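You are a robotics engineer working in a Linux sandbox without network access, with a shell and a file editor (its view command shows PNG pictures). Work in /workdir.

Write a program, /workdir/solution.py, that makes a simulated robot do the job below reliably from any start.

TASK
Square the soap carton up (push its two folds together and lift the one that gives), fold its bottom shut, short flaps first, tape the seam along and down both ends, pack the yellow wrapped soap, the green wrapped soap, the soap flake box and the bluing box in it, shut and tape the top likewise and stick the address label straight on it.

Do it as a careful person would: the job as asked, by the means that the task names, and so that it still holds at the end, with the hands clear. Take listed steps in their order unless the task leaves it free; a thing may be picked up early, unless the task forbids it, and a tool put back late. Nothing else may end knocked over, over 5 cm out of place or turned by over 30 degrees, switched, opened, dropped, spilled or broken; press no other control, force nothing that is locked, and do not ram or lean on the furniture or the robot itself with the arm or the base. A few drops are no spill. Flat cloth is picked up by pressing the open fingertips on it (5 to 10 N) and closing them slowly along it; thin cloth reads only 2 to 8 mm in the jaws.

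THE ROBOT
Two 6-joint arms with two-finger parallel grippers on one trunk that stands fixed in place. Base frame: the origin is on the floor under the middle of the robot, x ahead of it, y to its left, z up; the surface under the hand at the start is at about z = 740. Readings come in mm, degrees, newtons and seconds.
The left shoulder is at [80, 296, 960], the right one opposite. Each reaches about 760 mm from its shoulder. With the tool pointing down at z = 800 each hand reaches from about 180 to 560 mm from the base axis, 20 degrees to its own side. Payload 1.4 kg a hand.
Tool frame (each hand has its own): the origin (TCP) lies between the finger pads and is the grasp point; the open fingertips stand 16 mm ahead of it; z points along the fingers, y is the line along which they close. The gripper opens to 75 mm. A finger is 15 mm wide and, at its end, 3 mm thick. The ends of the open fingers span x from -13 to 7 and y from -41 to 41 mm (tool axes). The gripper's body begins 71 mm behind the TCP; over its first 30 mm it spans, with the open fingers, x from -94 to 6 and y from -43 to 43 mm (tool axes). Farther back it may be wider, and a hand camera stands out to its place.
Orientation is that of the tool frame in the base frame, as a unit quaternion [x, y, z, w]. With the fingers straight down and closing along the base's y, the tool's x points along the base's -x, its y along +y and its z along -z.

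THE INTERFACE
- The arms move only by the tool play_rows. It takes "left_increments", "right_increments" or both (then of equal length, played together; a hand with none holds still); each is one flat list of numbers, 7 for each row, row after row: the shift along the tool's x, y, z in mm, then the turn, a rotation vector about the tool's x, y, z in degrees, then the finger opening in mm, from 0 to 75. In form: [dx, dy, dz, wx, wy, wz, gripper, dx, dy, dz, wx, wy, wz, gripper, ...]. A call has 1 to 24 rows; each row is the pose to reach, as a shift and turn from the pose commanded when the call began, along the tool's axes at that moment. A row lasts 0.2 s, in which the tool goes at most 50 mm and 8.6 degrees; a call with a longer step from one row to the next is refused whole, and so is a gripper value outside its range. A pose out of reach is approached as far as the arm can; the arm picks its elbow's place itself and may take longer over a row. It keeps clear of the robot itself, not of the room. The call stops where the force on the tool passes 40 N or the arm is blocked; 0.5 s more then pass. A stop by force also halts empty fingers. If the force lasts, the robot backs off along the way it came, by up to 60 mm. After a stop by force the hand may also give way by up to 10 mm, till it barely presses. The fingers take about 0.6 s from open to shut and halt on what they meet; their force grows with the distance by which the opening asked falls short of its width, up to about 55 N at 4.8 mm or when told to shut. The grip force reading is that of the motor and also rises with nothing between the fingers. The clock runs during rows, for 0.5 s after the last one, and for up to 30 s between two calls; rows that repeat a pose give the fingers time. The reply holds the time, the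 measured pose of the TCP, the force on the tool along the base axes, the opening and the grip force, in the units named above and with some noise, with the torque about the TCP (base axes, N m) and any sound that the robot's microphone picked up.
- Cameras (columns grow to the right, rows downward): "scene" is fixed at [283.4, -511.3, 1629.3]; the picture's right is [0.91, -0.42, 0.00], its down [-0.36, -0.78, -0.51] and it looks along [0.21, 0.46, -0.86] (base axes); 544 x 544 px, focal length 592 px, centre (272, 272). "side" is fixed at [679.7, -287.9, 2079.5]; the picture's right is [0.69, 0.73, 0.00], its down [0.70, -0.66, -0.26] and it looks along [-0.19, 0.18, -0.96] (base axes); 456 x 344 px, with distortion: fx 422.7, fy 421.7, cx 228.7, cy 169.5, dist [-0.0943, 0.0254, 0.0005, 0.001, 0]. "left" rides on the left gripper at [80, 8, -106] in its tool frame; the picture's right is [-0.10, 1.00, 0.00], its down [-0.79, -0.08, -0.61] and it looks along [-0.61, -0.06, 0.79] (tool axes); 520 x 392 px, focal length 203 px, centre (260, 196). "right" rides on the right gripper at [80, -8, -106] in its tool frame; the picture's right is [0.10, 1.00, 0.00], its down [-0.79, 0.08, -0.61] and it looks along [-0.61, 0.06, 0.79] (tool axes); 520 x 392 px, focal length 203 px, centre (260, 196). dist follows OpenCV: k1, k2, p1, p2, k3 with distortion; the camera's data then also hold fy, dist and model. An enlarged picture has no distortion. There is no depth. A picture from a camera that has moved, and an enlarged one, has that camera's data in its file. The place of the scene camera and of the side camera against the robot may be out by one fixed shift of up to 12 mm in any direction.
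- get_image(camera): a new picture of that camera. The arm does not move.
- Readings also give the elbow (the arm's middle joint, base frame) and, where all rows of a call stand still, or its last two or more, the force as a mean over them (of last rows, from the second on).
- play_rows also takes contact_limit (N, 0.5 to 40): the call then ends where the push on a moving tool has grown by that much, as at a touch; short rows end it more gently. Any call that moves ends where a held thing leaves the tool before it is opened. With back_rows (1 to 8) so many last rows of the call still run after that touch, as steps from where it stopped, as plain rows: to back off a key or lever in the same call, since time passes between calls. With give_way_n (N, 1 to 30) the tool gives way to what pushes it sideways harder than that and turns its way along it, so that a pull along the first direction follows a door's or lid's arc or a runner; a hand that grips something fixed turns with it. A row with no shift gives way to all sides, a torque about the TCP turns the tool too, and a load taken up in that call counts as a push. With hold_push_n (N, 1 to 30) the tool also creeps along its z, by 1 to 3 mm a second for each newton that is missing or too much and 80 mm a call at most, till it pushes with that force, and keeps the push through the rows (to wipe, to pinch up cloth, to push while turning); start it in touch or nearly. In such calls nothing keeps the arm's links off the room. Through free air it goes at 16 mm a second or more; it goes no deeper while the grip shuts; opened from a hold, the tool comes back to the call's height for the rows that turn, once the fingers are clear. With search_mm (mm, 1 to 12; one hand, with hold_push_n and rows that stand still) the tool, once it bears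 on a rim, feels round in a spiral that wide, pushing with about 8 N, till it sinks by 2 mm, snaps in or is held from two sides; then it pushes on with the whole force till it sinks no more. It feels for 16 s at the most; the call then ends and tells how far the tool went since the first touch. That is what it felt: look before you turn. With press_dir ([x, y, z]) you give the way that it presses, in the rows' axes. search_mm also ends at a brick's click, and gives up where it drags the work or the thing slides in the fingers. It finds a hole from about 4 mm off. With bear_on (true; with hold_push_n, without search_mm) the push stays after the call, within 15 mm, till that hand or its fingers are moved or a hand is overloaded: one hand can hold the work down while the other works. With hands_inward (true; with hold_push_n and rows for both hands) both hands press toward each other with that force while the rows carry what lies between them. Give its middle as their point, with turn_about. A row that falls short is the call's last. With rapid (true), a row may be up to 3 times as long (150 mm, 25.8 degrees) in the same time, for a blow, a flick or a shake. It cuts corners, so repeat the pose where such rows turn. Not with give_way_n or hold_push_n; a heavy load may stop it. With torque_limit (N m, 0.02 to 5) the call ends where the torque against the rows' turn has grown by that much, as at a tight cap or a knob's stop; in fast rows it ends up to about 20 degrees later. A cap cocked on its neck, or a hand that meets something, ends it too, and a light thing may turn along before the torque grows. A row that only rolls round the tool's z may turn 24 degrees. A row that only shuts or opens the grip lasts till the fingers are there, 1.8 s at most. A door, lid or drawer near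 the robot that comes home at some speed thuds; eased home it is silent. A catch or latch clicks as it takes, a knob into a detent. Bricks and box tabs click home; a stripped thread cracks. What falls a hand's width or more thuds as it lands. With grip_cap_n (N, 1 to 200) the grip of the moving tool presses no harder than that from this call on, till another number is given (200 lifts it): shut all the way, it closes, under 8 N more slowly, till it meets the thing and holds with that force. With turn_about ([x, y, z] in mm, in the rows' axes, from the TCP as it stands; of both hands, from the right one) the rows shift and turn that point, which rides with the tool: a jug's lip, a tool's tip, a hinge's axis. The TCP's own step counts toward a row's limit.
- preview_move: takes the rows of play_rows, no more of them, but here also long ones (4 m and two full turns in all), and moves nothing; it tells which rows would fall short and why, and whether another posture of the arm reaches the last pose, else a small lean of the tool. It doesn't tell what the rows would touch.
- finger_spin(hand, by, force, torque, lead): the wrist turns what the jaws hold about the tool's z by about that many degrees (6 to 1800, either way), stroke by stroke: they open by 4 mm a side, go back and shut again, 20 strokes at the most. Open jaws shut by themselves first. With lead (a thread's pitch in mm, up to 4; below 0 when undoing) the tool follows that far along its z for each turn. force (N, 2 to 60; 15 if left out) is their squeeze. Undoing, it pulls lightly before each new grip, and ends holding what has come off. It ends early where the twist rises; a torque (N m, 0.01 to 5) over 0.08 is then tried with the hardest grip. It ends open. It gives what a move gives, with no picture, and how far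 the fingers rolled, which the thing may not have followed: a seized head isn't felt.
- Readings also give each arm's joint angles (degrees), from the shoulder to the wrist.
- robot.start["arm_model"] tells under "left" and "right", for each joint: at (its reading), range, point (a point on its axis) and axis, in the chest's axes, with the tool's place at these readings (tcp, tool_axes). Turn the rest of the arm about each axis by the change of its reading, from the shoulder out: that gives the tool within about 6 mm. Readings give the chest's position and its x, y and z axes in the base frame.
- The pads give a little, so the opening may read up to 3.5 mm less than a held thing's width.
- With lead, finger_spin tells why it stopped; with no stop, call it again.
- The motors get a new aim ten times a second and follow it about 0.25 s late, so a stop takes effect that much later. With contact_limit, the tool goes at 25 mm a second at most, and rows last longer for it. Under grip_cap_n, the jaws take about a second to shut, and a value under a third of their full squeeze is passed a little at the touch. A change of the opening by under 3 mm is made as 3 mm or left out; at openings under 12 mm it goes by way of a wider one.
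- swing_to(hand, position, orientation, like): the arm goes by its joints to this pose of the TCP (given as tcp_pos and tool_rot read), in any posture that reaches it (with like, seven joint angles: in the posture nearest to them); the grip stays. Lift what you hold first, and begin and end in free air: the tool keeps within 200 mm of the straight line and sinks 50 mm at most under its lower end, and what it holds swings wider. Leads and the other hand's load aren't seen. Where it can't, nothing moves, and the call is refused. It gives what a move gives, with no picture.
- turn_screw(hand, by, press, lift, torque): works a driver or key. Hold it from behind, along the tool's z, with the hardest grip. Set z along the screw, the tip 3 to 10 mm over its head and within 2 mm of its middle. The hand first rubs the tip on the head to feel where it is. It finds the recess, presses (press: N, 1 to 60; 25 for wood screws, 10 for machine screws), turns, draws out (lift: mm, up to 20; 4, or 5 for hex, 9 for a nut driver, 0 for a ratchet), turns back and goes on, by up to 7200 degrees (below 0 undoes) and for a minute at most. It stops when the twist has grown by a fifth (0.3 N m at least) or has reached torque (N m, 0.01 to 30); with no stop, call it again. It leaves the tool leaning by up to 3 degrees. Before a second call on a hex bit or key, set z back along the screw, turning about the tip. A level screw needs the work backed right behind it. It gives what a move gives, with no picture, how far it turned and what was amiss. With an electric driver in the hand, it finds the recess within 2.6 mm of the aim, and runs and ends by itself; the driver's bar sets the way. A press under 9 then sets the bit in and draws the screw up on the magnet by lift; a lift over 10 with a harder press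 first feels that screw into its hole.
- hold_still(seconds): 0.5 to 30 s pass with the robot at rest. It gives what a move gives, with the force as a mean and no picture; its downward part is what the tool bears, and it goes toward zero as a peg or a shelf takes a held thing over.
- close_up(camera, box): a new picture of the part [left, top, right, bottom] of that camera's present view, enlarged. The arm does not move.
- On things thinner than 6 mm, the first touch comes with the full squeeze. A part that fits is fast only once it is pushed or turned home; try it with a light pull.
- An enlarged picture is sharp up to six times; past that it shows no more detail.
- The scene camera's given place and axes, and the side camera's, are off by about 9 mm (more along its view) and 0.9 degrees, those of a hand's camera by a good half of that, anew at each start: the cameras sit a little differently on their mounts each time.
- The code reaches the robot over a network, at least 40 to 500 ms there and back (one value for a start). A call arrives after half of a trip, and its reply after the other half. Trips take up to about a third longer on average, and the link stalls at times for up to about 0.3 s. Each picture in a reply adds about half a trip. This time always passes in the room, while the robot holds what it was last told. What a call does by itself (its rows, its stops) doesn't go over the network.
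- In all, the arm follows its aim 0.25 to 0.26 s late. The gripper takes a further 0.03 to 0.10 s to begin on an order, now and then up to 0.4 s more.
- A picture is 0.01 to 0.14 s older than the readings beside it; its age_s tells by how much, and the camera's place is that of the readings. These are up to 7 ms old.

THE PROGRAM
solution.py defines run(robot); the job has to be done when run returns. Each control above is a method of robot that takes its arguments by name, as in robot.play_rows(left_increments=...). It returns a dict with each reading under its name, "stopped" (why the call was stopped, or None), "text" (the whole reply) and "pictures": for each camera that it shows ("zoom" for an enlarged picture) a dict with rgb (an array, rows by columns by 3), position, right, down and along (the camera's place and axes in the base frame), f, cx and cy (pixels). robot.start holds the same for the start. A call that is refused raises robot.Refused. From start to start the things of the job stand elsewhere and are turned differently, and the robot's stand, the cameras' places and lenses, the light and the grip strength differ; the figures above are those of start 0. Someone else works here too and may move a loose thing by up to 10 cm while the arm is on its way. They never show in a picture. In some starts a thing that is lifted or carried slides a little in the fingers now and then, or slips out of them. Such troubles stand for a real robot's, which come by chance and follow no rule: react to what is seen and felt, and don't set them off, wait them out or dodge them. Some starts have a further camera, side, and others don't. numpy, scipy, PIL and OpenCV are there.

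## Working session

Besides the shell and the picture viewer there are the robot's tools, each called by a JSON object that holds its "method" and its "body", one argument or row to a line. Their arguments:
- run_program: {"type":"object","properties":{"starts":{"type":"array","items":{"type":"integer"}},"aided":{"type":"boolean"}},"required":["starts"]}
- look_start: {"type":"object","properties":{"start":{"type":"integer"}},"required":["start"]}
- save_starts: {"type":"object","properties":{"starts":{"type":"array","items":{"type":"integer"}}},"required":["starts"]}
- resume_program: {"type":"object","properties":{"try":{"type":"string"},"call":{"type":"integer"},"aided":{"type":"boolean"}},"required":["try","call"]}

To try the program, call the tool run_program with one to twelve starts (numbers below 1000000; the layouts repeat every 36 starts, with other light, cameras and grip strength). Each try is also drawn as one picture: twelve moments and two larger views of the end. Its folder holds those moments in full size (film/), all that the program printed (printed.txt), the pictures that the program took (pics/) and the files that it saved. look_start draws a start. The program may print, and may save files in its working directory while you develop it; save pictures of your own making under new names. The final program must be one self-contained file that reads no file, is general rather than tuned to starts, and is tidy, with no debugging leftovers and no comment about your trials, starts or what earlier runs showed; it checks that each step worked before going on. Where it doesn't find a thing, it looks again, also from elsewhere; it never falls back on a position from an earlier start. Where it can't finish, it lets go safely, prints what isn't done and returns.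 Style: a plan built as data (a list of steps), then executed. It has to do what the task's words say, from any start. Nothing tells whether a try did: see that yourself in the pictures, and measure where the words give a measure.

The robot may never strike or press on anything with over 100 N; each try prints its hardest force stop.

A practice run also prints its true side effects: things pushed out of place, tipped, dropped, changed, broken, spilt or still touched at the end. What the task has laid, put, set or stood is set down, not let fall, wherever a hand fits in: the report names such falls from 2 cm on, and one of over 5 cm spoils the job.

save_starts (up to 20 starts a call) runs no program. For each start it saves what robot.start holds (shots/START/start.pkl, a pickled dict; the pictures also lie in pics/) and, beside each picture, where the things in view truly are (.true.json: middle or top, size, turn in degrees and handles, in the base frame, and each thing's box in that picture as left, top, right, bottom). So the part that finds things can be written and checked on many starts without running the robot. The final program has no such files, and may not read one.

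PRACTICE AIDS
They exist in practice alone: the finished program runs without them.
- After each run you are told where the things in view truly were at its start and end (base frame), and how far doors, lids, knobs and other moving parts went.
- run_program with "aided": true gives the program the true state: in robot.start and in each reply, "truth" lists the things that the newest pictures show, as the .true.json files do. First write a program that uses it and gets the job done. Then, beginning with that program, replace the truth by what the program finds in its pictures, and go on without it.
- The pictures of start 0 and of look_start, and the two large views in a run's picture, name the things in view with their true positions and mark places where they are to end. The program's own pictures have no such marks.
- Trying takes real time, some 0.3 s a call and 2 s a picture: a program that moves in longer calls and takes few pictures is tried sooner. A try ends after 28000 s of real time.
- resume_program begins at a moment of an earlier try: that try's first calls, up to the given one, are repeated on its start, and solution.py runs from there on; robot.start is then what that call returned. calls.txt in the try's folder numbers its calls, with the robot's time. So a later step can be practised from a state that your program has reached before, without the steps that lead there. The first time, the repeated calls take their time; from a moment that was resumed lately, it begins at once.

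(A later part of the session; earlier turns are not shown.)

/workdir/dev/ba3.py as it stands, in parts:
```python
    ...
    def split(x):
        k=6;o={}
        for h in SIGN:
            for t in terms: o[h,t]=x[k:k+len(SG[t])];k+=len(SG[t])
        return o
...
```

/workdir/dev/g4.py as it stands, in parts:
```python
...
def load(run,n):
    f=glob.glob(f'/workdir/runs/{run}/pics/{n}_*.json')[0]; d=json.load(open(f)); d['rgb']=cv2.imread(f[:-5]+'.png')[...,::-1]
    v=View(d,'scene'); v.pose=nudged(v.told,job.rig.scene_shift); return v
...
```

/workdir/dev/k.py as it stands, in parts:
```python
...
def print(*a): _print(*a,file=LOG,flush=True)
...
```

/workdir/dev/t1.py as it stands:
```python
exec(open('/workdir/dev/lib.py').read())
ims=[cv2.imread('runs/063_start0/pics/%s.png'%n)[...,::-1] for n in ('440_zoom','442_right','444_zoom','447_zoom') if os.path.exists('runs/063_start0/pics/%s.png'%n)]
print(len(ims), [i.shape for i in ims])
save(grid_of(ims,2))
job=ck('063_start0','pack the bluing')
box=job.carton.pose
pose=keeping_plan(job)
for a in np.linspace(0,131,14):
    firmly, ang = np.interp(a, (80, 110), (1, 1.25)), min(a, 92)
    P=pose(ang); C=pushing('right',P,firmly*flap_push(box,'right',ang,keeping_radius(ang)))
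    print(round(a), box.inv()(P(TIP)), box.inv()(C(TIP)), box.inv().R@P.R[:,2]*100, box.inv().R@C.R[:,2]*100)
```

```bash
cd /workdir; export OMP_NUM_THREADS=1 OPENBLAS_NUM_THREADS=1; ls runs/063_start0/pics | grep png | tail -32| tr '\n' ' '; sed -i "s/('440_zoom','442_right','444_zoom','447_zoom')/('499_zoom','500_zoom','501_left','502_right','504_zoom','507_zoom')/" dev/t1.py; python3 - <<'EOF'
import json,glob
for f in sorted(glob.glob('/workdir/runs/063_start0/pics/*.json'))[-40:]:
    if 'true' in f: continue
    d=json.load(open(f)); print(f.split('/')[-1], {k:d[k] for k in d if k in ('time_s','age_s')}, end='; ')
EOF
```

```text
441_zoom.png 442_zoom.png 445_zoom.png 446_zoom.png 466_zoom.png 467_left.png 468_right.png 470_zoom.png 471_zoom.png 485_zoom.png 486_zoom.png 489_zoom.png 490_left.png 491_right.png 493_zoom.png 496_zoom.png 501_zoom.png 502_zoom.png 503_right.png 504_scene.png 509_zoom.png 510_zoom.png 511_zoom.png 514_zoom.png 515_left.png 516_right.png 518_zoom.png 521_zoom.png 526_zoom.png 527_zoom.png 528_right.png 529_scene.png 397_zoom.json {'age_s': 0.055}; 400_zoom.json {'age_s': 0.049}; 401_zoom.json {'age_s': 0.042}; 417_zoom.json {'age_s': 0.046}; 418_left.json {'age_s': 0.028}; 419_right.json {'age_s': 0.026}; 422_zoom.json {'age_s': 0.032}; 423_zoom.json {'age_s': 0.052}; 441_zoom.json {'age_s': 0.037}; 442_zoom.json {'age_s': 0.043}; 445_zoom.json {'age_s': 0.037}; 446_zoom.json {'age_s': 0.043}; 466_zoom.json {'age_s': 0.028}; 467_left.json {'age_s': 0.041}; 468_right.json {'age_s': 0.029}; 470_zoom.json {'age_s': 0.044}; 471_zoom.json {'age_s': 0.047}; 485_zoom.json {'age_s': 0.047}; 486_zoom.json {'age_s': 0.053}; 489_zoom.json {'age_s': 0.047}; 490_left.json {'age_s': 0.033}; 491_right.json {'age_s': 0.038}; 493_zoom.json {'age_s':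 0.04}; 496_zoom.json {'age_s': 0.024}; 501_zoom.json {'age_s': 0.048}; 502_zoom.json {'age_s': 0.041}; 503_right.json {'age_s': 0.052}; 504_scene.json {'age_s': 0.046}; 509_zoom.json {'age_s': 0.032}; 510_zoom.json {'age_s': 0.034}; 511_zoom.json {'age_s': 0.046}; 514_zoom.json {'age_s': 0.055}; 515_left.json {'age_s': 0.051}; 516_right.json {'age_s': 0.03}; 518_zoom.json {'age_s': 0.054}; 521_zoom.json {'age_s': 0.052}; 526_zoom.json {'age_s': 0.034}; 527_zoom.json {'age_s': 0.026}; 528_right.json {'age_s': 0.025}; 529_scene.json {'age_s': 0.039}; 
```

```bash
cd /workdir; export OMP_NUM_THREADS=1 OPENBLAS_NUM_THREADS=1; sed -i "s/('499_zoom','500_zoom','501_left','502_right','504_zoom','507_zoom')/('489_zoom','491_right','493_zoom','496_zoom')/" dev/t1.py; python3 dev/t1.py
```

```text
4 [(544, 544, 3), (392, 520, 3), (544, 544, 3), (544, 544, 3)]
  keep [-10.  -12.  -90.   -6.2 -26.  -77.1  -9.7] 0.9
0 [  -9.5 -130.3  103.5] [  -9.8 -128.1  103.8] [ 17.2  20.7 -96.3] [ 17.   21.5 -96.2]
10 [  -9.4 -120.2  103.4] [ -10.4 -114.8  103.8] [ 16.5  23.3 -95.8] [ 15.8  25.2 -95.5]
20 [  -9.2 -110.3  101.1] [ -11.1 -102.4  101. ] [ 15.7  25.9 -95.3] [ 14.4  28.6 -94.7]
30 [  -9.  -100.8   97.1] [-11.8 -91.5  95.8] [ 15.   28.5 -94.7] [ 13.   31.7 -94. ]
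40 [ -8.8 -92.   91.4] [-12.3 -82.5  88.3] [ 14.2  31.  -94. ] [ 11.7  34.2 -93.3]
50 [ -8.7 -84.   84.3] [-12.8 -75.6  78.7] [ 13.5  33.6 -93.2] [ 10.4  36.1 -92.7]
60 [ -8.8 -82.8  72.9] [-13.5 -76.5  63.7] [ 12.7  36.1 -92.4] [  9.2  37.6 -92.2]
71 [ -9.3 -83.   63.7] [-14.1 -80.5  50.2] [ 12.   38.6 -91.5] [  8.3  38.5 -91.9]
81 [ -9.9 -85.8  56.6] [-14.6 -89.1  37.1] [ 11.2  41.  -90.5] [  7.5  38.7 -91.9]
91 [-10.2 -91.6  51.5] [ -14.9 -105.1   20.7] [ 10.5  43.5 -89.4] [  6.6  37.  -92.7]
101 [-10.3 -92.5  51. ] [ -15.3 -108.9   16.1] [ 10.4  43.8 -89.3] [  6.2  36.1 -93. ]
111 [-10.3 -92.5  51. ] [ -15.7 -110.    13.8] [ 10.4  43.8 -89.3] [  5.9  35.6 -93.3]
121 [-10.3 -92.5  51. ] [ -15.7 -110.    13.8] [ 10.4  43.8 -89.3] [  5.9  35.6 -93.3]
131 [-10.3 -92.5  51. ] [ -15.7 -110.    13.8] [ 10.4  43.8 -89.3] [  5.9  35.6 -93.3]
```

View /workdir/dev/t.png

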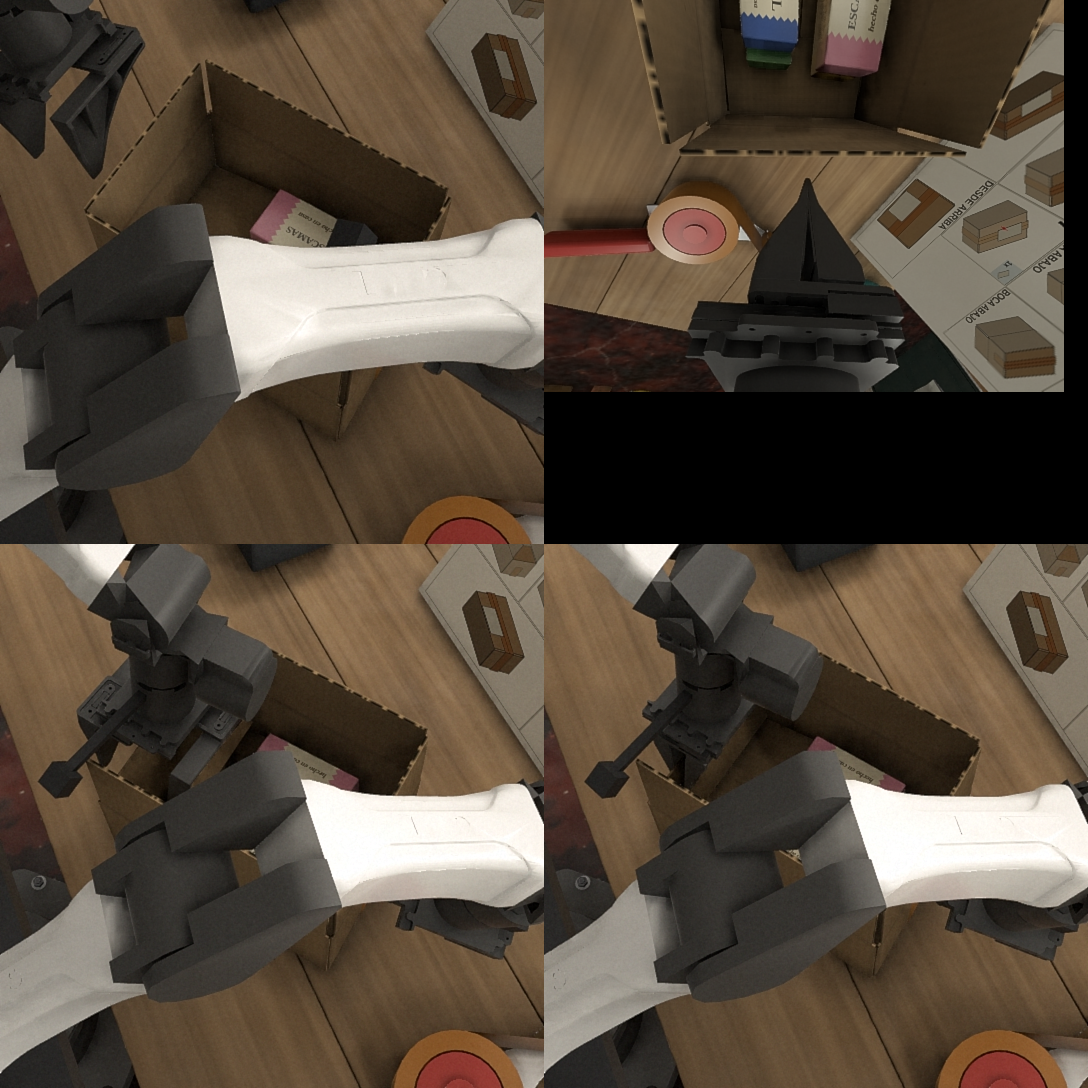

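```bash
cd /workdir; for s in 1 2 3; do echo "== $s"; grep -n "^--- 10" -A200 runs/063_start$s/log.txt | cut -d- -f2- | cut -c1-190 | grep -v "put l\|put r" | head -34; done
```

```text
== 1
-- 10 pack the yellow wrapped soap
   plan yellow right [ -1.5  14.7  33.1 -11. ] 11.6
   plan yellow left [ 8.   0.   0.  -6.8] 0.0
   plan yellow left [ 8.   0.   0.  -6.8] 0.0
  v0588_thing m=0.89 sl [370.5 194.8 759. ] moved 0 0.8 wrapped soap err [0.1 0.5 0. ] -0.6 tilt 0
  v0614_carton m=0.33 slr [ 414.2 -180.8  792.2] 36.8 moved 2 0.3   err [ 1.3 -0.4  0.2] 0.9 TRUE [ 413.  -180.4  792. ] yaw 35.9 top [  0   0 100] walls 88.1 {'bb': 90, 'fb': 90, 'ft': 1, '
   plan yellow right [ 11.5   5.7   0.  -12.1] 0.4
  v0632_thing m=0.76 sr [311.8  81.2 759. ] moved 4 0.1 wrapped soap err [2.3 1.  0. ] -0.9 tilt 0
  v0663_thing m=0.70 sr [ 458.2 -175.   766. ] moved 5 1.1 wrapped soap err [-0.9 -1.7  0. ] -0.2 tilt 4
DONE 10 pack the yellow wrapped soap call 280 t=667.3 real 728 cpu 131
--- 11 pack the green wrapped soap
   plan green  right [21.5 -2.1 38.   7.7] 111.2
   plan green  left [10.8 18.3  0.9  6.8] 1.3
   plan green  left [10.8 18.3  0.9  6.8] 1.3
  v0674_thing m=0.80 sl [594.8 196.5 759. ] moved 2 2.1 wrapped soap err [ 0.2 -1.8  0. ] 2.1 tilt 0
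  v0710_carton m=0.29 slr [ 414.2 -183.8  792.2] 35.9 moved 3 0.9   err [ 1.6 -3.2  0.2] 0.0 TRUE [ 412.7 -180.6  792. ] yaw 35.9 top [  0   0 100] walls 88.1 {'fb': 90, 'lb': 99}
   plan green  right [-12.   20.    0.    8.7] 6.3
  v0721_thing m=0.78 sr [312.5  80.5 759. ] moved 3 0.8 wrapped soap err [1.1 0.3 0. ] 0.2 tilt 0
  v0756_thing m=0.87 sr [ 399.6 -223.   766. ] moved 2 0.3 wrapped soap err [ 0.3 -5.7  0. ] 0.6 tilt 4
DONE 11 pack the green wrapped soap call 324 t=760.4 real 817 cpu 143
--- 12 pack the soap flake box
   plan soap f right [ 33.5  23.1  15.2 -14.7] 21.0
   plan soap f left [ 8.   0.   0.  -6.8] 0.0
   plan soap f left [ 8.   0.   0.  -6.8] 0.0
  v0768_thing m=0.82 sl [461.  150.2 759. ] moved 3 0.0 soap flake box err [ 0.3 -1.4  0. ] -1.0 tilt 0
  v0793_carton m=0.25 slr [ 414.2 -183.   792.2] 35.6 moved 1 0.3   err [ 1.6 -2.4  0.2] -0.3 TRUE [ 412.7 -180.6  792. ] yaw 35.9 top [  0   0 100] walls 88.1 {'ft': -2, 'lb': 99, 'rb': 90}
   plan soap f right [ 11.8   5.7   0.  -14.3] 0.8
  v0804_thing m=0.79 sr [311.8  80.5 759. ] moved 3 0.0 soap flake box err [1.3 0.3 0. ] -1.0 tilt 0
  v0833_thing m=0.73 sr [ 454.  -178.9  804. ] moved 2 0.7 soap flake box err [-1.  -1.6  0. ] 0.3 tilt 3
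DONE 12 pack the soap flake box call 360 t=837.6 real 890 cpu 153
--- 13 pack the bluing box
   plan bluing right [-19.9  24.3  18.    9.7] 8.3
   plan bluing left [18.5 47.4 -7.8  6.8] 4.8
  v0843_thing m=0.60 sl [524.8  47.  756. ] moved 2 8.0 bluing box err [1.9 0.5 0. ] 7.7 tilt 0
== 2
-- 10 pack the yellow wrapped soap
   plan yellow right [  7.7   0.4 -30.4 -12.3] 6.7
  v0513_carton m=0.35 slr [ 414.2 -182.2  792.2] 35.9 moved 1 0.0   err [ 1.4 -0.9  0.2] 0.2 TRUE [ 412.8 -181.4  792. ] yaw 35.7 top [  0   0 100] walls 89.9 {'bb': 91, 'bt': 1, 'ft': 1, 'l
   plan yellow right [  7.7   0.4 -30.4 -12.3] 6.7
  v0527_thing m=0.80 sr [498.  163.2 759. ] moved 2 0.8 wrapped soap err [1.1 0.6 0. ] -0.7 tilt 0
TROUBLE pack the yellow wrapped soap the fingers missed the yellow wrapped soap [('pack', 1620), ('pick', 1532)]
   l t=540 p [327.7 325.5 993.5] err [-2.   1.9 -2.8] [0.1 0.4 0.1] F [0.6 0.3 1.4] op 0.0 room 16
   r t=540 p [492.4 168.  775.2] err [2.5 2.5 5.8] [ 0.6 -0.1  0.4] F [3.  4.6 4. ] op 53.2 room 18
  v0550_carton m=0.29 slr [ 407.  -186.5  792.2] 37.6 moved 8 1.8   err [ 0.2 -0.9  0.2] -0.1 TRUE [ 406.8 -185.6  792. ] yaw 37.8 top [  0   0 100] walls 89.9 {'bb': 91, 'bt': 1, 'ft': 1, '
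   plan yellow right [  7.4   1.1 -30.6 -12.1] 6.2
  v0550_carton m=0.30 slr [ 407.  -185.8  792.2] 37.6 moved 1 0.0   err [ 0.2 -0.1  0.2] -0.1 TRUE [ 406.8 -185.6  792. ] yaw 37.8 top [  0   0 100] walls 89.9 {'bb': 91, 'bt': 1, 'ft': 1, '
   plan yellow right [  7.3   1.1 -30.6 -12.1] 6.3
  v0567_thing m=0.06 sr [477.5 185.2 759. ] moved 30 7.1 wrapped soap err [-44.  -75.2   0. ] -57.8 tilt 0
   searched yellow wrapped soap 0.7252015258267761
   plan yellow right [ 45.7  -1.4 -29.4 -13.8] 24.1
TROUBLE pack the yellow wrapped soap no way to take hold of the yellow wrapped soap [('pack', 1620), ('pick', 1520)]
   l t=567 p [328.8 323.9 994.8] err [-0.9  0.3 -1.5] [-0.1  0.4  0.3] F [-0.2 -0.9  2.1] op 0.0 room 16
   r t=567 p [464.5 143.4 852.6] err [ 4.9  0.8 10.1] [ 1.1 -0.5 -0. ] F [-1.3 -2.7  1.2] op 66.1 room 25
  v0581_carton m=0.35 slr [ 406.2 -188.   792.2] 37.6 moved 2 0.0   err [-0.5 -2.4  0.2] -0.1 TRUE [ 406.8 -185.6  792. ] yaw 37.8 top [  0   0 100] walls 89.9 {'bb': 91, 'bt': 1, 'ft': 1, '
   plan yellow right [-15.7  38.4 -37.5 -13.7] 24.2
   plan yellow left [ 15.6  -1.9 -36.5  -6.8] 26.3
   plan yellow left [ 15.6  -1.9 -36.5  -6.8] 26.3
TROUBLE pack the yellow wrapped soap no way to take hold of the yellow wrapped soap [('pack', 1618), ('hand_over', 1612), ('shift_good', 1600), ('pick', 1520)]
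   l t=582 p [ 347.1   67.  1084.4] err [ 2.1  2.  -0.6] [-0.2 -0.1  0.3] F [ 0.5 -0.2 -1.5] op 0.0 room 29
   r t=582 p [ 255.8 -354.4  951.8] err [ 0.8  0.6 -0.2] [0.2 0.1 0.3] F [ 1.9 -1.4  0.1] op 66.1 room 19
== 3
-- 10 pack the yellow wrapped soap
   plan yellow right [-31.   39.5  12.8 -13.4] 6.0
  v0720_carton m=0.24 slr [ 416.5 -181.5  792.2] 36.5 moved 1 0.3   err [ 3.2 -3.1  0.2] 0.9 TRUE [ 413.3 -178.4  792. ] yaw 35.5 top [  0   0 100] walls 87.8 {'bb': 90, 'rb': 99}
   plan yellow right [-30.3  38.5  14.4 -13.2] 6.2
  v0736_thing m=0.88 sr [419.5 196.2 759. ] moved 5 0.1 wrapped soap err [-0.4  4.2  0. ] 0.4 tilt 0
TROUBLE pack the yellow wrapped soap the fingers missed the yellow wrapped soap [('pack', 1620), ('pick', 1532)]
   l t=751 p [327.4 323.5 995.2] err [-2.3 -0.1 -1.1] [0.1 0.5 0.2] F [-0.2  0.   0.8] op 0.0 room 16
   r t=751 p [422.6 226.3 768.2] err [-0.5 -0.2  1.7] [ 0.1  0.1 -0.3] F [0.5 1.6 1.6] op 48.0 room 15
  v0766_carton m=0.24 slr [ 415.8 -179.2  792.2] 37.3 moved 2 0.9   err [ 2.4 -0.8  0.2] 1.8 TRUE [ 413.3 -178.4  792. ] yaw 35.5 top [  0   0 100] walls 87.8 {'bb': 90, 'lb': 99, 'rb': 99}
   plan yellow right [-31.2  39.9  12.7 -13.5] 6.0
  v0766_carton m=0.25 slr [ 415.8 -179.2  792.2] 37.6 moved 0 0.3   err [ 2.4 -0.8  0.2] 2.1 TRUE [ 413.3 -178.4  792. ] yaw 35.5 top [  0   0 100] walls 87.8 {'bb': 90, 'lb': 99, 'rb': 99}
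   plan yellow right [-31.2  39.9  12.7 -13.4] 6.0
  v0784_thing m=0.20 sr [430.5 173.5 759. ] moved 25 8.8 soap flake box err [-81.2 -50.4   0. ] 8.2 tilt 0
   searched yellow wrapped soap 0.2025381904034607
   plan yellow right [-14.8  22.4   3.2 -11. ] 9.2
  v0832_thing m=0.59 sr [329.8 172.5 759. ] moved 3 0.0 wrapped soap err [-0.6  3.4  0. ] -0.3 tilt 0
  v0874_thing m=0.72 sr [ 455.4 -172.9  766. ] moved 3 1.9 wrapped soap err [-1.1 -1.   0. ] 0.9 tilt 3
DONE 10 pack the yellow wrapped soap call 344 t=878.6 real 979 cpu 226
--- 11 pack the green wrapped soap
   plan green  right [-13.   20.7   5.2   8.8] 6.5
  v0878_carton m=0.24 slr [ 415.  -183.   792.2] 36.3 moved 4 1.4   err [ 1.7 -4.6  0.2] 0.7 TRUE [ 413.3 -178.4  792. ] yaw 35.5 top [  0   0 100] walls 87.8 {'bb': 90, 'fb': 90, 'rb': 90}
   plan green  right [-13.   20.7   5.2   8.7] 6.6
  v0892_thing m=0.09 sr [328.5 197.  759. ] moved 27 16.8 bluing box err [ 26.4 125.3   3. ] 30.0 tilt 0
   searched green wrapped soap 0.30623226662815195
   plan green  right [  2.2   6.6 -24.4   8.4] 18.3
TROUBLE pack the green wrapped soap no way to take hold of the green wrapped soap [('pack', 1620), ('pick', 1520)]
   l t=922 p [355.9  91.6 989.6] err [-1.1 -1.2 -1.8] [ 0.1  0.4 -0. ] F [ 3.5 -0.3  0.6] op 74.9 room 12
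   r t=922 p [355.3 -91.9 988.1] err [-1.7  0.9 -3.3] [-0.1  0.3  0.2] F [2.7 1.1 0.4] op 74.9 room 15
  v0940_carton m=0.22 slr [ 415.8 -179.2  792.2] 37.5 moved 4 1.3   err [ 2.4 -0.8  0.2] 2.0 TRUE [ 413.3 -178.4  792. ] yaw 35.5 top [  0   0 100] walls 87.8 {'bb': 90, 'rb': 90}
   plan green  right [  4.5   7.  -21.    8.5] 17.5
   plan green  left [ 18.7  29.7 -19.4   6.8] 23.8
   plan green  left [ 18.7  29.7 -19.4   6.8] 23.8
TROUBLE pack the green wrapped soap no way to take hold of the green wrapped soap [('pack', 1618), ('hand_over', 1612), ('shift_good', 1600), ('pick', 1520)]
   l t=941 p [ 344.3   65.2 1084. ] err [-0.7  0.2 -1. ] [0.1 0.4 0.2] F [ 2.2 -1.5  2.4] op 74.9 room 28
```

```bash
cd /workdir; grep -H "left the tool" runs/06[0-3]*/log.txt | grep TROUBLE | cut -c1-330; ls runs | tail -14; cat runs/063_start0/printed.txt; cat src/i_things.py
```

```text
runs/062_start0/log.txt:TROUBLE make room stopped: stopped in row 10 (left hand): the held thing left the tool; the commanded pose is now the measured one [('make_room', 1723), ('shift_good', 1604), ('put', 1553), ('travel', 1318), ('travel', 818), ('follow', 609)]
runs/063_start0/log.txt:TROUBLE pack the green wrapped soap stopped: stopped in row 4 (right hand): the held thing left the tool; the commanded pose is now the measured one [('pack', 1620), ('pick', 1536), ('go', 627), ('follow', 609)]
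059_start3
060_start0
060_start1
060_start2
060_start3
061_start1
062_start0
062_start1
062_start2
062_start3
063_start0
063_start1
063_start2
063_start3
pack the green wrapped soap: stopped: stopped in row 4 (right hand): the held thing left the tool; the commanded pose is now the measured one
fold the top's short flaps: a short flap has sprung back
fold the top's short flaps: a short flap has sprung back
dev: stopped

# ---------------------------------------------------------------- the things of the job

GOODS = {"yellow wrapped soap": ("yellow", vec(95, 44, 38)), "green wrapped soap": ("green", vec(95, 44, 38)),
         "soap flake box": ("pink", vec(100, 52, 38)), "bluing box": ("blue", vec(70, 46, 32))}
LABEL, LABEL_LEVEL, FEEDER = vec(114, 76, 0), TABLE + 75, Block(Pose((25.5, 0, -37.5)), (118, 120, 75))
GUN_LEVEL = TABLE + 29


def good_model(colour, size):
    model, (x, y, z) = Model([Block(Pose(), size)], 9), size / 2
    model.add_spots(colour, 1.5, (5 - x, x - 5), (-0.6 * y, 0, 0.6 * y), [z])
    model.add_spots(colour, 1.5, (-x, x), (-0.5 * y, 0.5 * y), (-0.3 * z, 0.4 * z))
    model.add_spots(colour, 1.5, (5 - x, x - 5), (-y, y), (-0.3 * z, 0.4 * z))
    model.add_spots(colour, -1.5, (-x - 8, x + 8), (-0.6 * y, 0.6 * y), [-z])
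    model.add_spots(colour, -1.5, (5 - x, x - 5), (-y - 8, y + 8), [-z])
    model.add_spots(colour, -1.0, [0], (-0.6 * y, 0, 0.6 * y), [z])
    return model


def label_model():
    """Its x runs from the end that juts out toward the feeder."""
    sheet = Block(Pose((0, 0, 0.2)), LABEL)
    model = Model([Block(Pose((30, 0, -37.5)), (106, 117, 75)), sheet], 12)
    model.add_spots("white", 1.0, np.linspace(-50, 50, 8), (-33, 33), [0.2])
    model.add_spots("dark", 1.0, np.linspace(-15, 75, 7), (-49, 49), [0.2])
    model.add_spots("dark", 1.0, [71], np.linspace(-35, 35, 5), [0.2])
    return model


def gun_model():
    """Its origin is the middle of the roll."""
    handle = Block(Pose(vec(-232, HANDLE_Y, 2.5) - ROLL), (129, 20, 27))
    model = Model([handle] + [Block(Pose(R=rz(a)), (92, 53, 48)) for a in (0, 60, 120)], 10, [handle])
    for centre, radius in ((25 * UP, 54), (25 * UP, 37.5), (25 * UP - ROLL, ROLLER)):
        model.add_circle(centre, radius)
    model.add_spots("red", 1.5, np.linspace(-183, -70, 9), [HANDLE_Y - ROLL[1]], [16])
    model.add_spots("red", 1.0, np.linspace(-183, -70, 5), HANDLE_Y - ROLL[1] + vec(-10, 10), [2])
    model.add_spots("red", 1.0, (-20, 0, 20), (-20, 0, 20), [26])
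    model.add_spots("dark", 1.5, -ROLL[0] + vec(-4, 4), -ROLL[1] + vec(-4, 4), [25])
    for a in range(0, 360, 30):
        model.add_spots("orange", 1.0, [46 * cos(a)], [46 * sin(a)], [25])
    return model


def wall_frames(wall):
    """For each wall, its middle with x pointing out of it; wall is the angle between near and left wall."""
    across, normal = vec(85 * sin(wall) + BOARD / 2, -85 * cos(wall), 0), vec(cos(wall), sin(wall), 0)
    side = vec(0, 120, 0) + BOARD / 2 * normal
    return {"far": Pose(across), "near": Pose(-across, rz(180)),
            "left": Pose(side, rz(wall)), "right": Pose(-side, rz(wall + 180))}


def flap_block(wall, flap, angle, end=1):
    hinge, width = (LONG_HINGE, 233) if FLAPS[flap][0] else (SHORT_HINGE, 163)
    frame = wall_frames(wall)[flap] @ Pose((0, 0, end * hinge), ry(-end * angle))
    return Block(frame @ Pose((0, 0, end * FLAP / 2)), (BOARD, width, FLAP))


OPEN, SHUT = dict.fromkeys(FLAPS, 0.0), dict.fromkeys(FLAPS, 90.0)


class Carton:
    """The carton's frame, the angle between its walls and the angles of its upper and lower flaps."""

    def __init__(self, pose, wall=90.0, upper=OPEN, lower=OPEN):
        self.pose, self.wall, self.upper, self.lower = pose, wall, dict(upper), dict(lower)

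    def panels(self):
        walls = [Block(frame, (BOARD, 240, 2 * LONG_HINGE) if FLAPS[f][0] else (BOARD, 170, 2 * SHORT_HINGE))
                 for f, frame in wall_frames(self.wall).items()]
        return walls + [flap_block(self.wall, f, angles[f], end)
                        for end, angles in ((1, self.upper), (-1, self.lower)) for f in FLAPS]

    def blocks(self):
        return [panel.moved(self.pose) for panel in self.panels()]

    def model(self):
        """The creases of flaps that stand in line with their walls are faint, and count less."""
        model = Model(self.panels(), 24)
        for flap, frame in wall_frames(self.wall).items():
            out, _, up = frame.inv()(model.marks[:, :3]).T
            for end, angles in ((1, self.upper), (-1, self.lower)):
                on_hinge = np.hypot(out, end * up - (LONG_HINGE if FLAPS[flap][0] else SHORT_HINGE)) < 3
                model.marks[on_hinge & (abs(angles[flap]) < 20), 7] = 0.3
        return model

    def flap_model(self, flap, angle):
        """The carton with one upper flap set to an angle, and only that flap outlined."""
        panels = Carton(self.pose, self.wall, {**self.upper, flap: angle}, self.lower).panels()
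        return Model(panels, 12, [flap_block(self.wall, flap, angle)])

    def sheared(self, wall):
        """The open carton about the same middle, with another angle between its walls."""
        rise = 85 * (sin(wall) - sin(self.wall)) * self.lies()
        return Carton(self.pose.shifted(rise * UP), wall)

    def squared(self):
        """The frame that the standing carton will have once its short flaps have made it square."""
        return self.pose @ Pose(R=rz((self.wall - 90) / 2))

    def lies(self):
        return self.pose.R[2, 2] < 0.5

    def front(self):
        """While it lies on its front wall: the middle of that wall on the table, x toward the top flaps."""
        return self.pose @ lying(Pose(), self.wall).inv()


def lying(front, wall):
    """The carton's frame as it lies on its front wall, whose middle is given on the table."""
    return front @ Pose((0, -85 * cos(wall), BOARD + 85 * sin(wall)), ry(-90))


def standing(x, y, yaw, upright):
    """The carton's frame as it stands on its shut bottom, or else upside down on its open top flaps."""
    return Pose((x, y, TABLE + LONG_HINGE + (BOARD / 2 if upright else FLAP)), rz(yaw))


class Table:
    """The table top: its near and left edges, and what stands along its back, from views of it."""

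    def __init__(self, views):
        grid = level_grid(np.arange(120, 900, 5.0), np.arange(-760, 620, 5.0), TABLE)
        xs, ys = grid[:, 0, 0], grid[0, :, 1]
        wood = mosaic(views, "wood", grid)
        across = np.median(wood[:, (ys > -560) & (ys < 200)], axis=1)
        self.near = xs[np.cumsum(across - 0.4)[xs < 450].argmin()] + 2.5
        along = np.percentile(wood[(xs > self.near + 10) & (xs < self.near + 330)], 70, axis=0)
        self.left = ys[np.cumsum(along - 0.4).argmax()] + 2.5

    def holds(self, points, margin=0.0):
        x, y = points[..., 0], points[..., 1]
        return (x > self.near + margin) & (x < self.near + 600) & (y < self.left - margin) & (y > self.left - 1200)

    def grid(self, z, start=-10, step=5.0):
        return level_grid(self.near + np.arange(start, 580, step), self.left + np.arange(-1200, 0, step), z)

    def clutter(self, views, known):
        """Tall blocks for whatever stands at the back of the table and is none of the known blocks."""
        grid = self.grid(TABLE, 400, 8.0)
        taken = mosaic(views, "wood", grid, [Block(b.pose, b.size + 20) for b in known], True) > 0.6
        spots = grid[cv2.erode(taken.astype(np.uint8), np.ones((3, 3))) > 0]
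        spots = spots[clearances(np.column_stack([spots, 0 * spots[:, 0]]), known) > 35]
        blocks = []
        for y in np.arange(self.left - 40, self.left - 1200, -80):
            front = np.min(spots[np.abs(spots[:, 1] - y) < 50, 0] - 8, initial=self.near + 560)
            blocks.append(Block(Pose((front + 150, y, TABLE + 170)), (300, 80, 340)))
        return blocks


def peaks(image, grid, size, count):
    """The places of the highest peaks of a mosaic, smoothed over about this size."""
    cells = size / np.linalg.norm(grid[0, 1] - grid[0, 0])
    image, found = cv2.GaussianBlur(image, (0, 0), cells / 3), []
    for _ in range(count):
        column, row = cv2.minMaxLoc(image)[3]
        if not found or image[row, column] > 0.15 * found[0][0]:
            found.append((image[row, column], grid[row, column]))
        cv2.circle(image, (column, row), int(1.2 * cells), 0, -1)
    return [place for _, place in found]


def best_fit(views, model, guesses, size, reach, swing, screens=()):
    """The best pose near any of the guesses, and how well it matches."""
    fits = []
    for guess in guesses:
        sight = Sight(views, guess.p, size / 2 + reach + 15, screens)
        pose = sight.fit(model, guess, reach, swing)
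        fits.append((pose, sight.match(model, pose)))
        if fits[-1][1] > 0.62:
            break
    return max(fits, key=lambda fit: fit[1])


def find_good(views, table, name):
    """The block of one of the goods, lying flat or else on its side, and how well it matches."""
    colour, (length, width, height) = GOODS[name]
    grid, fits = table.grid(TABLE + height), []
    places = peaks(mosaic(views, colour, grid) * (grid[..., 1] > -620), grid, 90, 4)
    for size in (vec(length, width, height), vec(length, height, width)):
        guesses = [Pose((*p[:2], TABLE + size[2] / 2)) for p in places]
        pose, match = best_fit(views, good_model(colour, size), guesses, 110, 48, 90)
        fits.append((Block(pose, size), match))
        if match > 0.6:
            break
    return max(fits, key=lambda fit: fit[1])


def find_label(views, table):
    grid = table.grid(LABEL_LEVEL)
    likely = mosaic(views, "white", grid) * cv2.GaussianBlur(mosaic(views, "dark", grid), (0, 0), 8)
    return best_fit(views, label_model(), [Pose(p) for p in peaks(likely, grid, 90, 4)], 200, 40, 60)


def find_gun(views, table):
    grid = table.grid(GUN_LEVEL + 25)
    likely = mosaic(views, "red", grid) * cv2.GaussianBlur(mosaic(views, "orange", grid), (0, 0), 7)
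    pose, match = best_fit(views, gun_model(), [Pose(p - 25 * UP) for p in peaks(likely, grid, 70, 4)], 380, 40, 90)
    return pose @ Pose(-ROLL), match


def find_flat(views, table):
    middle = lying(Pose((table.near + 210, table.left - 540, TABLE)), 2)
    return best_fit(views, Carton(middle, 2).model(), [middle], 500, 150, 36)
```

```bash
cd /workdir; cat src/h_see.py; cat src/b_shape.py
```

```text
# ---------------------------------------------------------------- fitting models to pictures

# Ranges of log(red / green), log(blue / green) and the brightest channel; yellow may be paler where it is less red.
COLOURS = {"yellow": ((-0.08, 0.31), (-3, -0.25), (80, 256)), "orange": ((0.33, 0.75), (-3, -0.52), (45, 256)),
           "green": ((-0.8, -0.14), (-1.2, -0.2), (40, 256)), "blue": ((-1.5, -0.08), (0.24, 2), (45, 256)),
           "pink": ((0.13, 0.52), (-0.03, 0.3), (95, 256)), "red": ((0.55, 2), (-0.5, 0.1), (75, 256)),
           "wood": ((0.1, 0.42), (-0.62, -0.17), (45, 256)), "white": ((-0.13, 0.1), (-0.1, 0.16), (125, 256)),
           "dark": ((-0.35, 0.15), (-0.15, 0.4), (0, 105))}
WOOD = vec(0.21, 0, -0.33)
DIRECTIONS = 12


def chroma(rgb):
    logs = np.log(rgb.astype(np.float32) + 8)
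    return logs - logs[..., 1:2]


def coloured(rgb, cast, colour):
    tint = chroma(rgb) - cast
    values = (tint[..., 0], tint[..., 2] + 1.5 * (colour == "yellow") * tint[..., 0], rgb.max(-1))
    return np.all([(v > low) & (v < high) for v, (low, high) in zip(values, COLOURS[colour])], 0).astype(np.float32)


def hidden(eye, points, blocks):
    """Which points lie behind one of the blocks."""
    places, axes, sizes = (np.array(v) for v in zip(*[(b.pose.p, b.pose.R, b.size) for b in blocks]))
    start, ray = (points - places[:, None]) @ axes, (eye - points) @ axes + 1e-9
    half = np.sign(ray) * (sizes[:, None] / 2 - 0.7)
    enter, leave = ((-half - start) / ray).max(2), ((half - start) / ray).min(2)
    return ((leave > np.maximum(enter, 0)) & (enter < 1)).any(0)


def mosaic(views, colour, grid, screens=(), other=False):
    """For each point of a level grid, the share of the views of it that show this (or an other) colour there."""
    seen = [v.sees(grid) for v in views]
    if screens:
        seen = [s & ~hidden(v.pose.p, grid.reshape(-1, 3), screens).reshape(s.shape) for v, s in zip(views, seen)]
    shown = [s * np.abs(other - v.sample(coloured(v.rgb, v.cast, colour), grid)) for v, s in zip(views, seen)]
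    return (np.sum(shown, 0) / (np.sum(seen, 0) + 0.3)).astype(np.float32)


class Model:
    """What a thing looks like, in its own frame: blocks, points on edges and spots of colour."""

    def __init__(self, blocks, spacing, outlined=None):
        self.blocks, self.spacing, self.marks = blocks, spacing, np.zeros((0, 8))
        for block in blocks if outlined is None else outlined:
            corners = block.corners()
            for i in range(8):
                for j in {i | 1, i | 2, i | 4} - {i}:
                    self.add_line(corners[i], corners[j])

    def add(self, marks):
        """Each mark is a place, the run of its edge, the number of its colour (-1 on an edge) and a weight."""
        self.marks = np.vstack([self.marks, marks])

    def add_line(self, a, b):
        count = int(round(np.linalg.norm(b - a) / self.spacing))
        if count:
            run = unit(b - a)
            self.add([(*p, *run, -1, 1) for p in a + (b - a) * (np.arange(count)[:, None] + 0.5) / count])

    def add_circle(self, centre, radius):
        self.add([(*(centre + radius * vec(cos(a), sin(a), 0)), -sin(a), cos(a), 0, -1, 1)
                  for a in np.arange(0, 360, math.degrees(self.spacing / radius))])

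    def add_spots(self, colour, weight, xs, ys, zs):
        self.add([(x, y, z, 1, 0, 0, list(COLOURS).index(colour), weight) for x in xs for y in ys for z in zs])


class Clues:
    """Edges by direction, and colours, in the part of a view that shows the space around a place."""

    def __init__(self, view, place, radius, screens):
        self.view, self.screens, self.maps = view, list(screens), {}
        self.scale = view.f / max(math.dist(place, view.pose.p), 100)
        pixels = view.project(Block(Pose(place), [2 * radius] * 3).corners())
        size = np.array(view.rgb.shape[1::-1])
        self.low = np.clip(pixels.min(0), 0, size - 8).astype(int)
        high = np.clip(pixels.max(0) if pixels.min() > -9999 else size, self.low + 8, size).astype(int)
        part = np.s_[self.low[1]:high[1], self.low[0]:high[0]]
        self.rgb, self.free = view.rgb[part], view.free[part].astype(np.float32)
        smooth = cv2.GaussianBlur(np.log(self.rgb.astype(np.float32) + 15), (0, 0), max(0.6, 0.9 * self.scale))
        channels = smooth @ np.float32([[0.33, 1.5, -0.7], [0.34, -1.5, -0.7], [0.33, 0, 1.4]]) * max(1, 1.4 * self.scale)
        gx, gy = (cv2.Sobel(channels, cv2.CV_32F, *d, scale=1 / 8) for d in ((1, 0), (0, 1)))
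        xx, xy, yy = (gx * gx).sum(2), (gx * gy).sum(2), (gy * gy).sum(2)
        across = [np.sqrt(np.abs(xx * sin(a) ** 2 - 2 * xy * sin(a) * cos(a) + yy * cos(a) ** 2))
                  for a in np.arange(DIRECTIONS) * 180 / DIRECTIONS]
        excess = [np.maximum(g - 2 * across[k - DIRECTIONS // 2], 0) for k, g in enumerate(across)]
        self.edges = [np.sqrt(np.minimum(e / 0.12, 2)) * e / (e + 0.008) * self.free for e in excess]

    def blurred(self, image, mm):
        sigma = max(mm * self.scale, 0.5)
        return cv2.GaussianBlur(image, (0, 0), sigma) if sigma < 3 else cv2.stackBlur(image, (int(2.4 * sigma) * 2 + 1,) * 2)

    def map(self, channel, blur):
        if (channel, blur) not in self.maps:
            if channel < DIRECTIONS:
                edges = self.edges[channel]
                image = (self.blurred(edges, blur) - self.blurred(edges, 4 * blur + 4)) * (1 + blur / 2)
            else:
                image = self.blurred(coloured(self.rgb, self.view.cast, list(COLOURS)[channel - DIRECTIONS]), blur)
            self.maps[channel, blur] = image * self.free
        return self.maps[channel, blur]

    def scores(self, model, pose, shifts, blur):
        """The summed clues under the visible marks for each shift of the pose, and how much was in view."""
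        marks = model.marks[~hidden(pose.inv()(self.view.pose.p), model.marks[:, :3], model.blocks)]
        points = pose(marks[:, :3])
        if self.screens:
            shown = ~hidden(self.view.pose.p, points, self.screens)
            marks, points = marks[shown], points[shown]
        if not len(marks):
            return np.zeros(len(shifts)), 0.0
        run = self.view.project(points + marks[:, 3:6] @ pose.R.T) - self.view.project(points)
        direction = np.round(np.arctan2(run[:, 1], run[:, 0]) / np.pi * DIRECTIONS) % DIRECTIONS
        channels = np.where(marks[:, 6] < 0, direction, DIRECTIONS + marks[:, 6]).astype(int)
        weights = marks[:, 7] * np.where(marks[:, 6] < 0, np.minimum(1, np.linalg.norm(run, axis=1) / self.scale), 1)
        weights *= min(1.0, self.scale) ** 0.5
        pixels = (self.view.project(points[:, None] + shifts) - self.low).astype(np.float32).clip(-1e4, 1e4)
        total = np.zeros(len(shifts))
        for channel in set(channels):
            part = pixels[channels == channel]
            total += weights[channels == channel] @ cv2.remap(self.map(channel, blur), part, None, cv2.INTER_LINEAR)
        return total, np.maximum(weights, 0) @ self.view.sees(points[None])[0]


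class Sight:
    """Several views of the space around a place, in which to fit a model."""

    def __init__(self, views, place, radius, screens=()):
        around = place + level_grid(*[np.linspace(-0.6, 0.6, 7) * radius] * 2, 0)
        worth = [v.sees(around).mean() * (v.f / math.dist(place, v.pose.p)) ** 0.5 for v in views]
        self.clues = [Clues(views[i], place, radius, screens) for i in np.argsort(worth)[-5:] if worth[i] > 0]

    def scores(self, model, pose, shifts, blur):
        return sum((c.scores(model, pose, shifts, blur)[0] for c in self.clues), np.zeros(len(shifts)))

    def match(self, model, pose, blur=1.2):
        """How well the model fits at this pose: from about 0 by chance to about 1."""
        parts = [c.scores(model, pose, np.zeros((1, 3)), blur) for c in self.clues]
        return sum(p[0][0] for p in parts) / (sum(p[1] for p in parts) + 0.12 * len(model.marks))

    def best_near(self, model, pose, reach, swing, step, count=1):
        """The best distinct poses on a grid of level shifts and turns about the upright."""
        radius = np.linalg.norm((model.marks[:, :3] @ pose.R.T)[:, :2], axis=1).mean()
        offsets = step * np.arange(-int(reach / step), int(reach / step) + 1.0)
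        shifts = level_grid(offsets, offsets, 0).reshape(-1, 3)
        yaws = np.linspace(-swing, swing, 2 * math.ceil(math.radians(swing) * radius / step) + 1)
        scores = np.array([self.scores(model, Pose(pose.p, rz(a) @ pose.R), shifts, max(1.2, 0.7 * step)) for a in yaws])
        found = []
        for _ in range(count):
            i, j = np.unravel_index(scores.argmax(), scores.shape)
            found.append(Pose(pose.p + shifts[j], rz(yaws[i]) @ pose.R))
            scores[np.ix_(np.abs(yaws - yaws[i]) < math.degrees(2.5 * step / radius),
                          np.linalg.norm(shifts - shifts[j], axis=1) < 2.5 * step)] = -np.inf
        return found

    def fit(self, model, guess, reach, swing):
        """The pose within reach (mm) and swing (degrees) of a guess at which the model fits best."""
        radius = np.linalg.norm((model.marks[:, :3] @ guess.R.T)[:, :2], axis=1).mean()
        poses = self.best_near(model, guess, reach, swing, 8, 3) if reach > 8 else [guess]
        poses = [self.best_near(model, p, 9, math.degrees(6 / radius), 3)[0] for p in poses]
        pose = max(poses, key=lambda p: self.scores(model, p, np.zeros((1, 3)), 2.1)[0])
        return self.best_near(model, pose, 3, math.degrees(2.4 / radius), 0.75)[0]

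# ---------------------------------------------------------------- shapes and clearance

class Block:
    """A block: the pose of its middle and its size along that pose's axes."""

    def __init__(self, pose, size):
        self.pose, self.size = pose, np.array(size, float)

    def corners(self):
        return self.pose(self.size / 2 * np.array([(x, y, z) for x in (-1, 1) for y in (-1, 1) for z in (-1, 1)]))

    def moved(self, pose):
        return Block(pose @ self.pose, self.size)

    def dots(self):
        """Balls without a radius, all over the block."""
        xs, ys, zs = (np.linspace(-s / 2, s / 2, 2 + int(s / 30)) for s in self.size)
        return placed(self.pose, np.array([(x, y, z, 0) for x in xs for y in ys for z in zs]))


def span(frame, xs, ys, zs):
    """The block between these bounds along the axes of a frame."""
    return Block(frame @ Pose(np.mean([xs, ys, zs], axis=1)), np.ptp([xs, ys, zs], axis=1))


FINGER_SECTIONS = ((12.5, 3, -9), (5, 4, -16), (-4, 6, -25), (-14, 8, -34), (-25, 13, -45), (-38, 19, -60), (-54, 26, -94))
FINGER_BALLS = np.array([[x, thick - r, z, r] for z, thick, back in FINGER_SECTIONS for r in [max(3.5, thick / 2)]
                         for x in np.linspace(8 - r, back + r, 2 + int((8 - back) / (2 * r + 12)))])
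BODY_BALLS = np.array([[x, y, -75, 14] for x in (-80, -55, -30, -5) for y in (-30, 0, 30)]
                      + [[-44, 0, z, 31] for z in (-105, -135, -170)]
                      + [[-80, 0, -100, 15], [88, 0, -121, 19]] + [[x, 0, -122, 6] for x in range(0, 70, 11)], float)
WRIST_BALLS = np.array([[0, 0, 0, 38], [0, 0, 40, 34], [-50, 0, 74, 34], [0, 0, 74, 34]], float)
ARM_BALLS = np.array([[-60, 0, z, 36] for z in (60, 110, 160, 205)] + [[0, 0, 0, 48]], float)
UPPER_BALLS = np.array([[0, 0, z, 46] for z in range(0, 264, 44)], float)
NOTHING = np.zeros((0, 4))


def placed(pose, balls):
    return np.column_stack([pose(balls[:, :3]), balls[:, 3]])


@functools.lru_cache(maxsize=None)
def gripper_balls(opening):
    finger = FINGER_BALLS + (0, opening / 2, 0, 0)
    return np.vstack([np.stack([finger, finger * (1, -1, 1, 1)], 1).reshape(-1, 4), BODY_BALLS])


def hand_balls(hand, pose, opening, q):
    """Balls (centre, radius) that cover fingers, gripper, camera and forearm; the fingertips come first."""
    _, fore, wrist, _ = arm_frames(hand, q)
    return np.vstack([placed(pose, gripper_balls(opening)), placed(wrist, WRIST_BALLS), placed(fore, ARM_BALLS)])


def clearances(balls, blocks):
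    """For each ball, its distance from the nearest of the blocks."""
    places, axes, sizes = (np.array(v) for v in zip(*[(b.pose.p, b.pose.R, b.size) for b in blocks]))
    excess = np.abs((balls[:, :3] - places[:, None]) @ axes) - sizes[:, None] / 2
    return (np.sqrt((np.maximum(excess, 0) ** 2).sum(2)) + np.minimum(excess.max(2), 0)).min(0) - balls[:, 3]


def balls_apart(a, b):
    return (cdist(a[:, :3], b[:, :3]) - b[:, 3]).min(1) - a[:, 3]


ROBOT = [Block(Pose((45, 0, 825)), (250, 880, 66)), Block(Pose((-30, 0, 1200)), (70, 70, 700)),
         Block(Pose((65, 300, 930)), (100, 100, 150)), Block(Pose((65, -300, 930)), (100, 100, 150))]
TABLE_TOP = Block(Pose((600, 0, TABLE - 50)), (800, 2000, 100))
```

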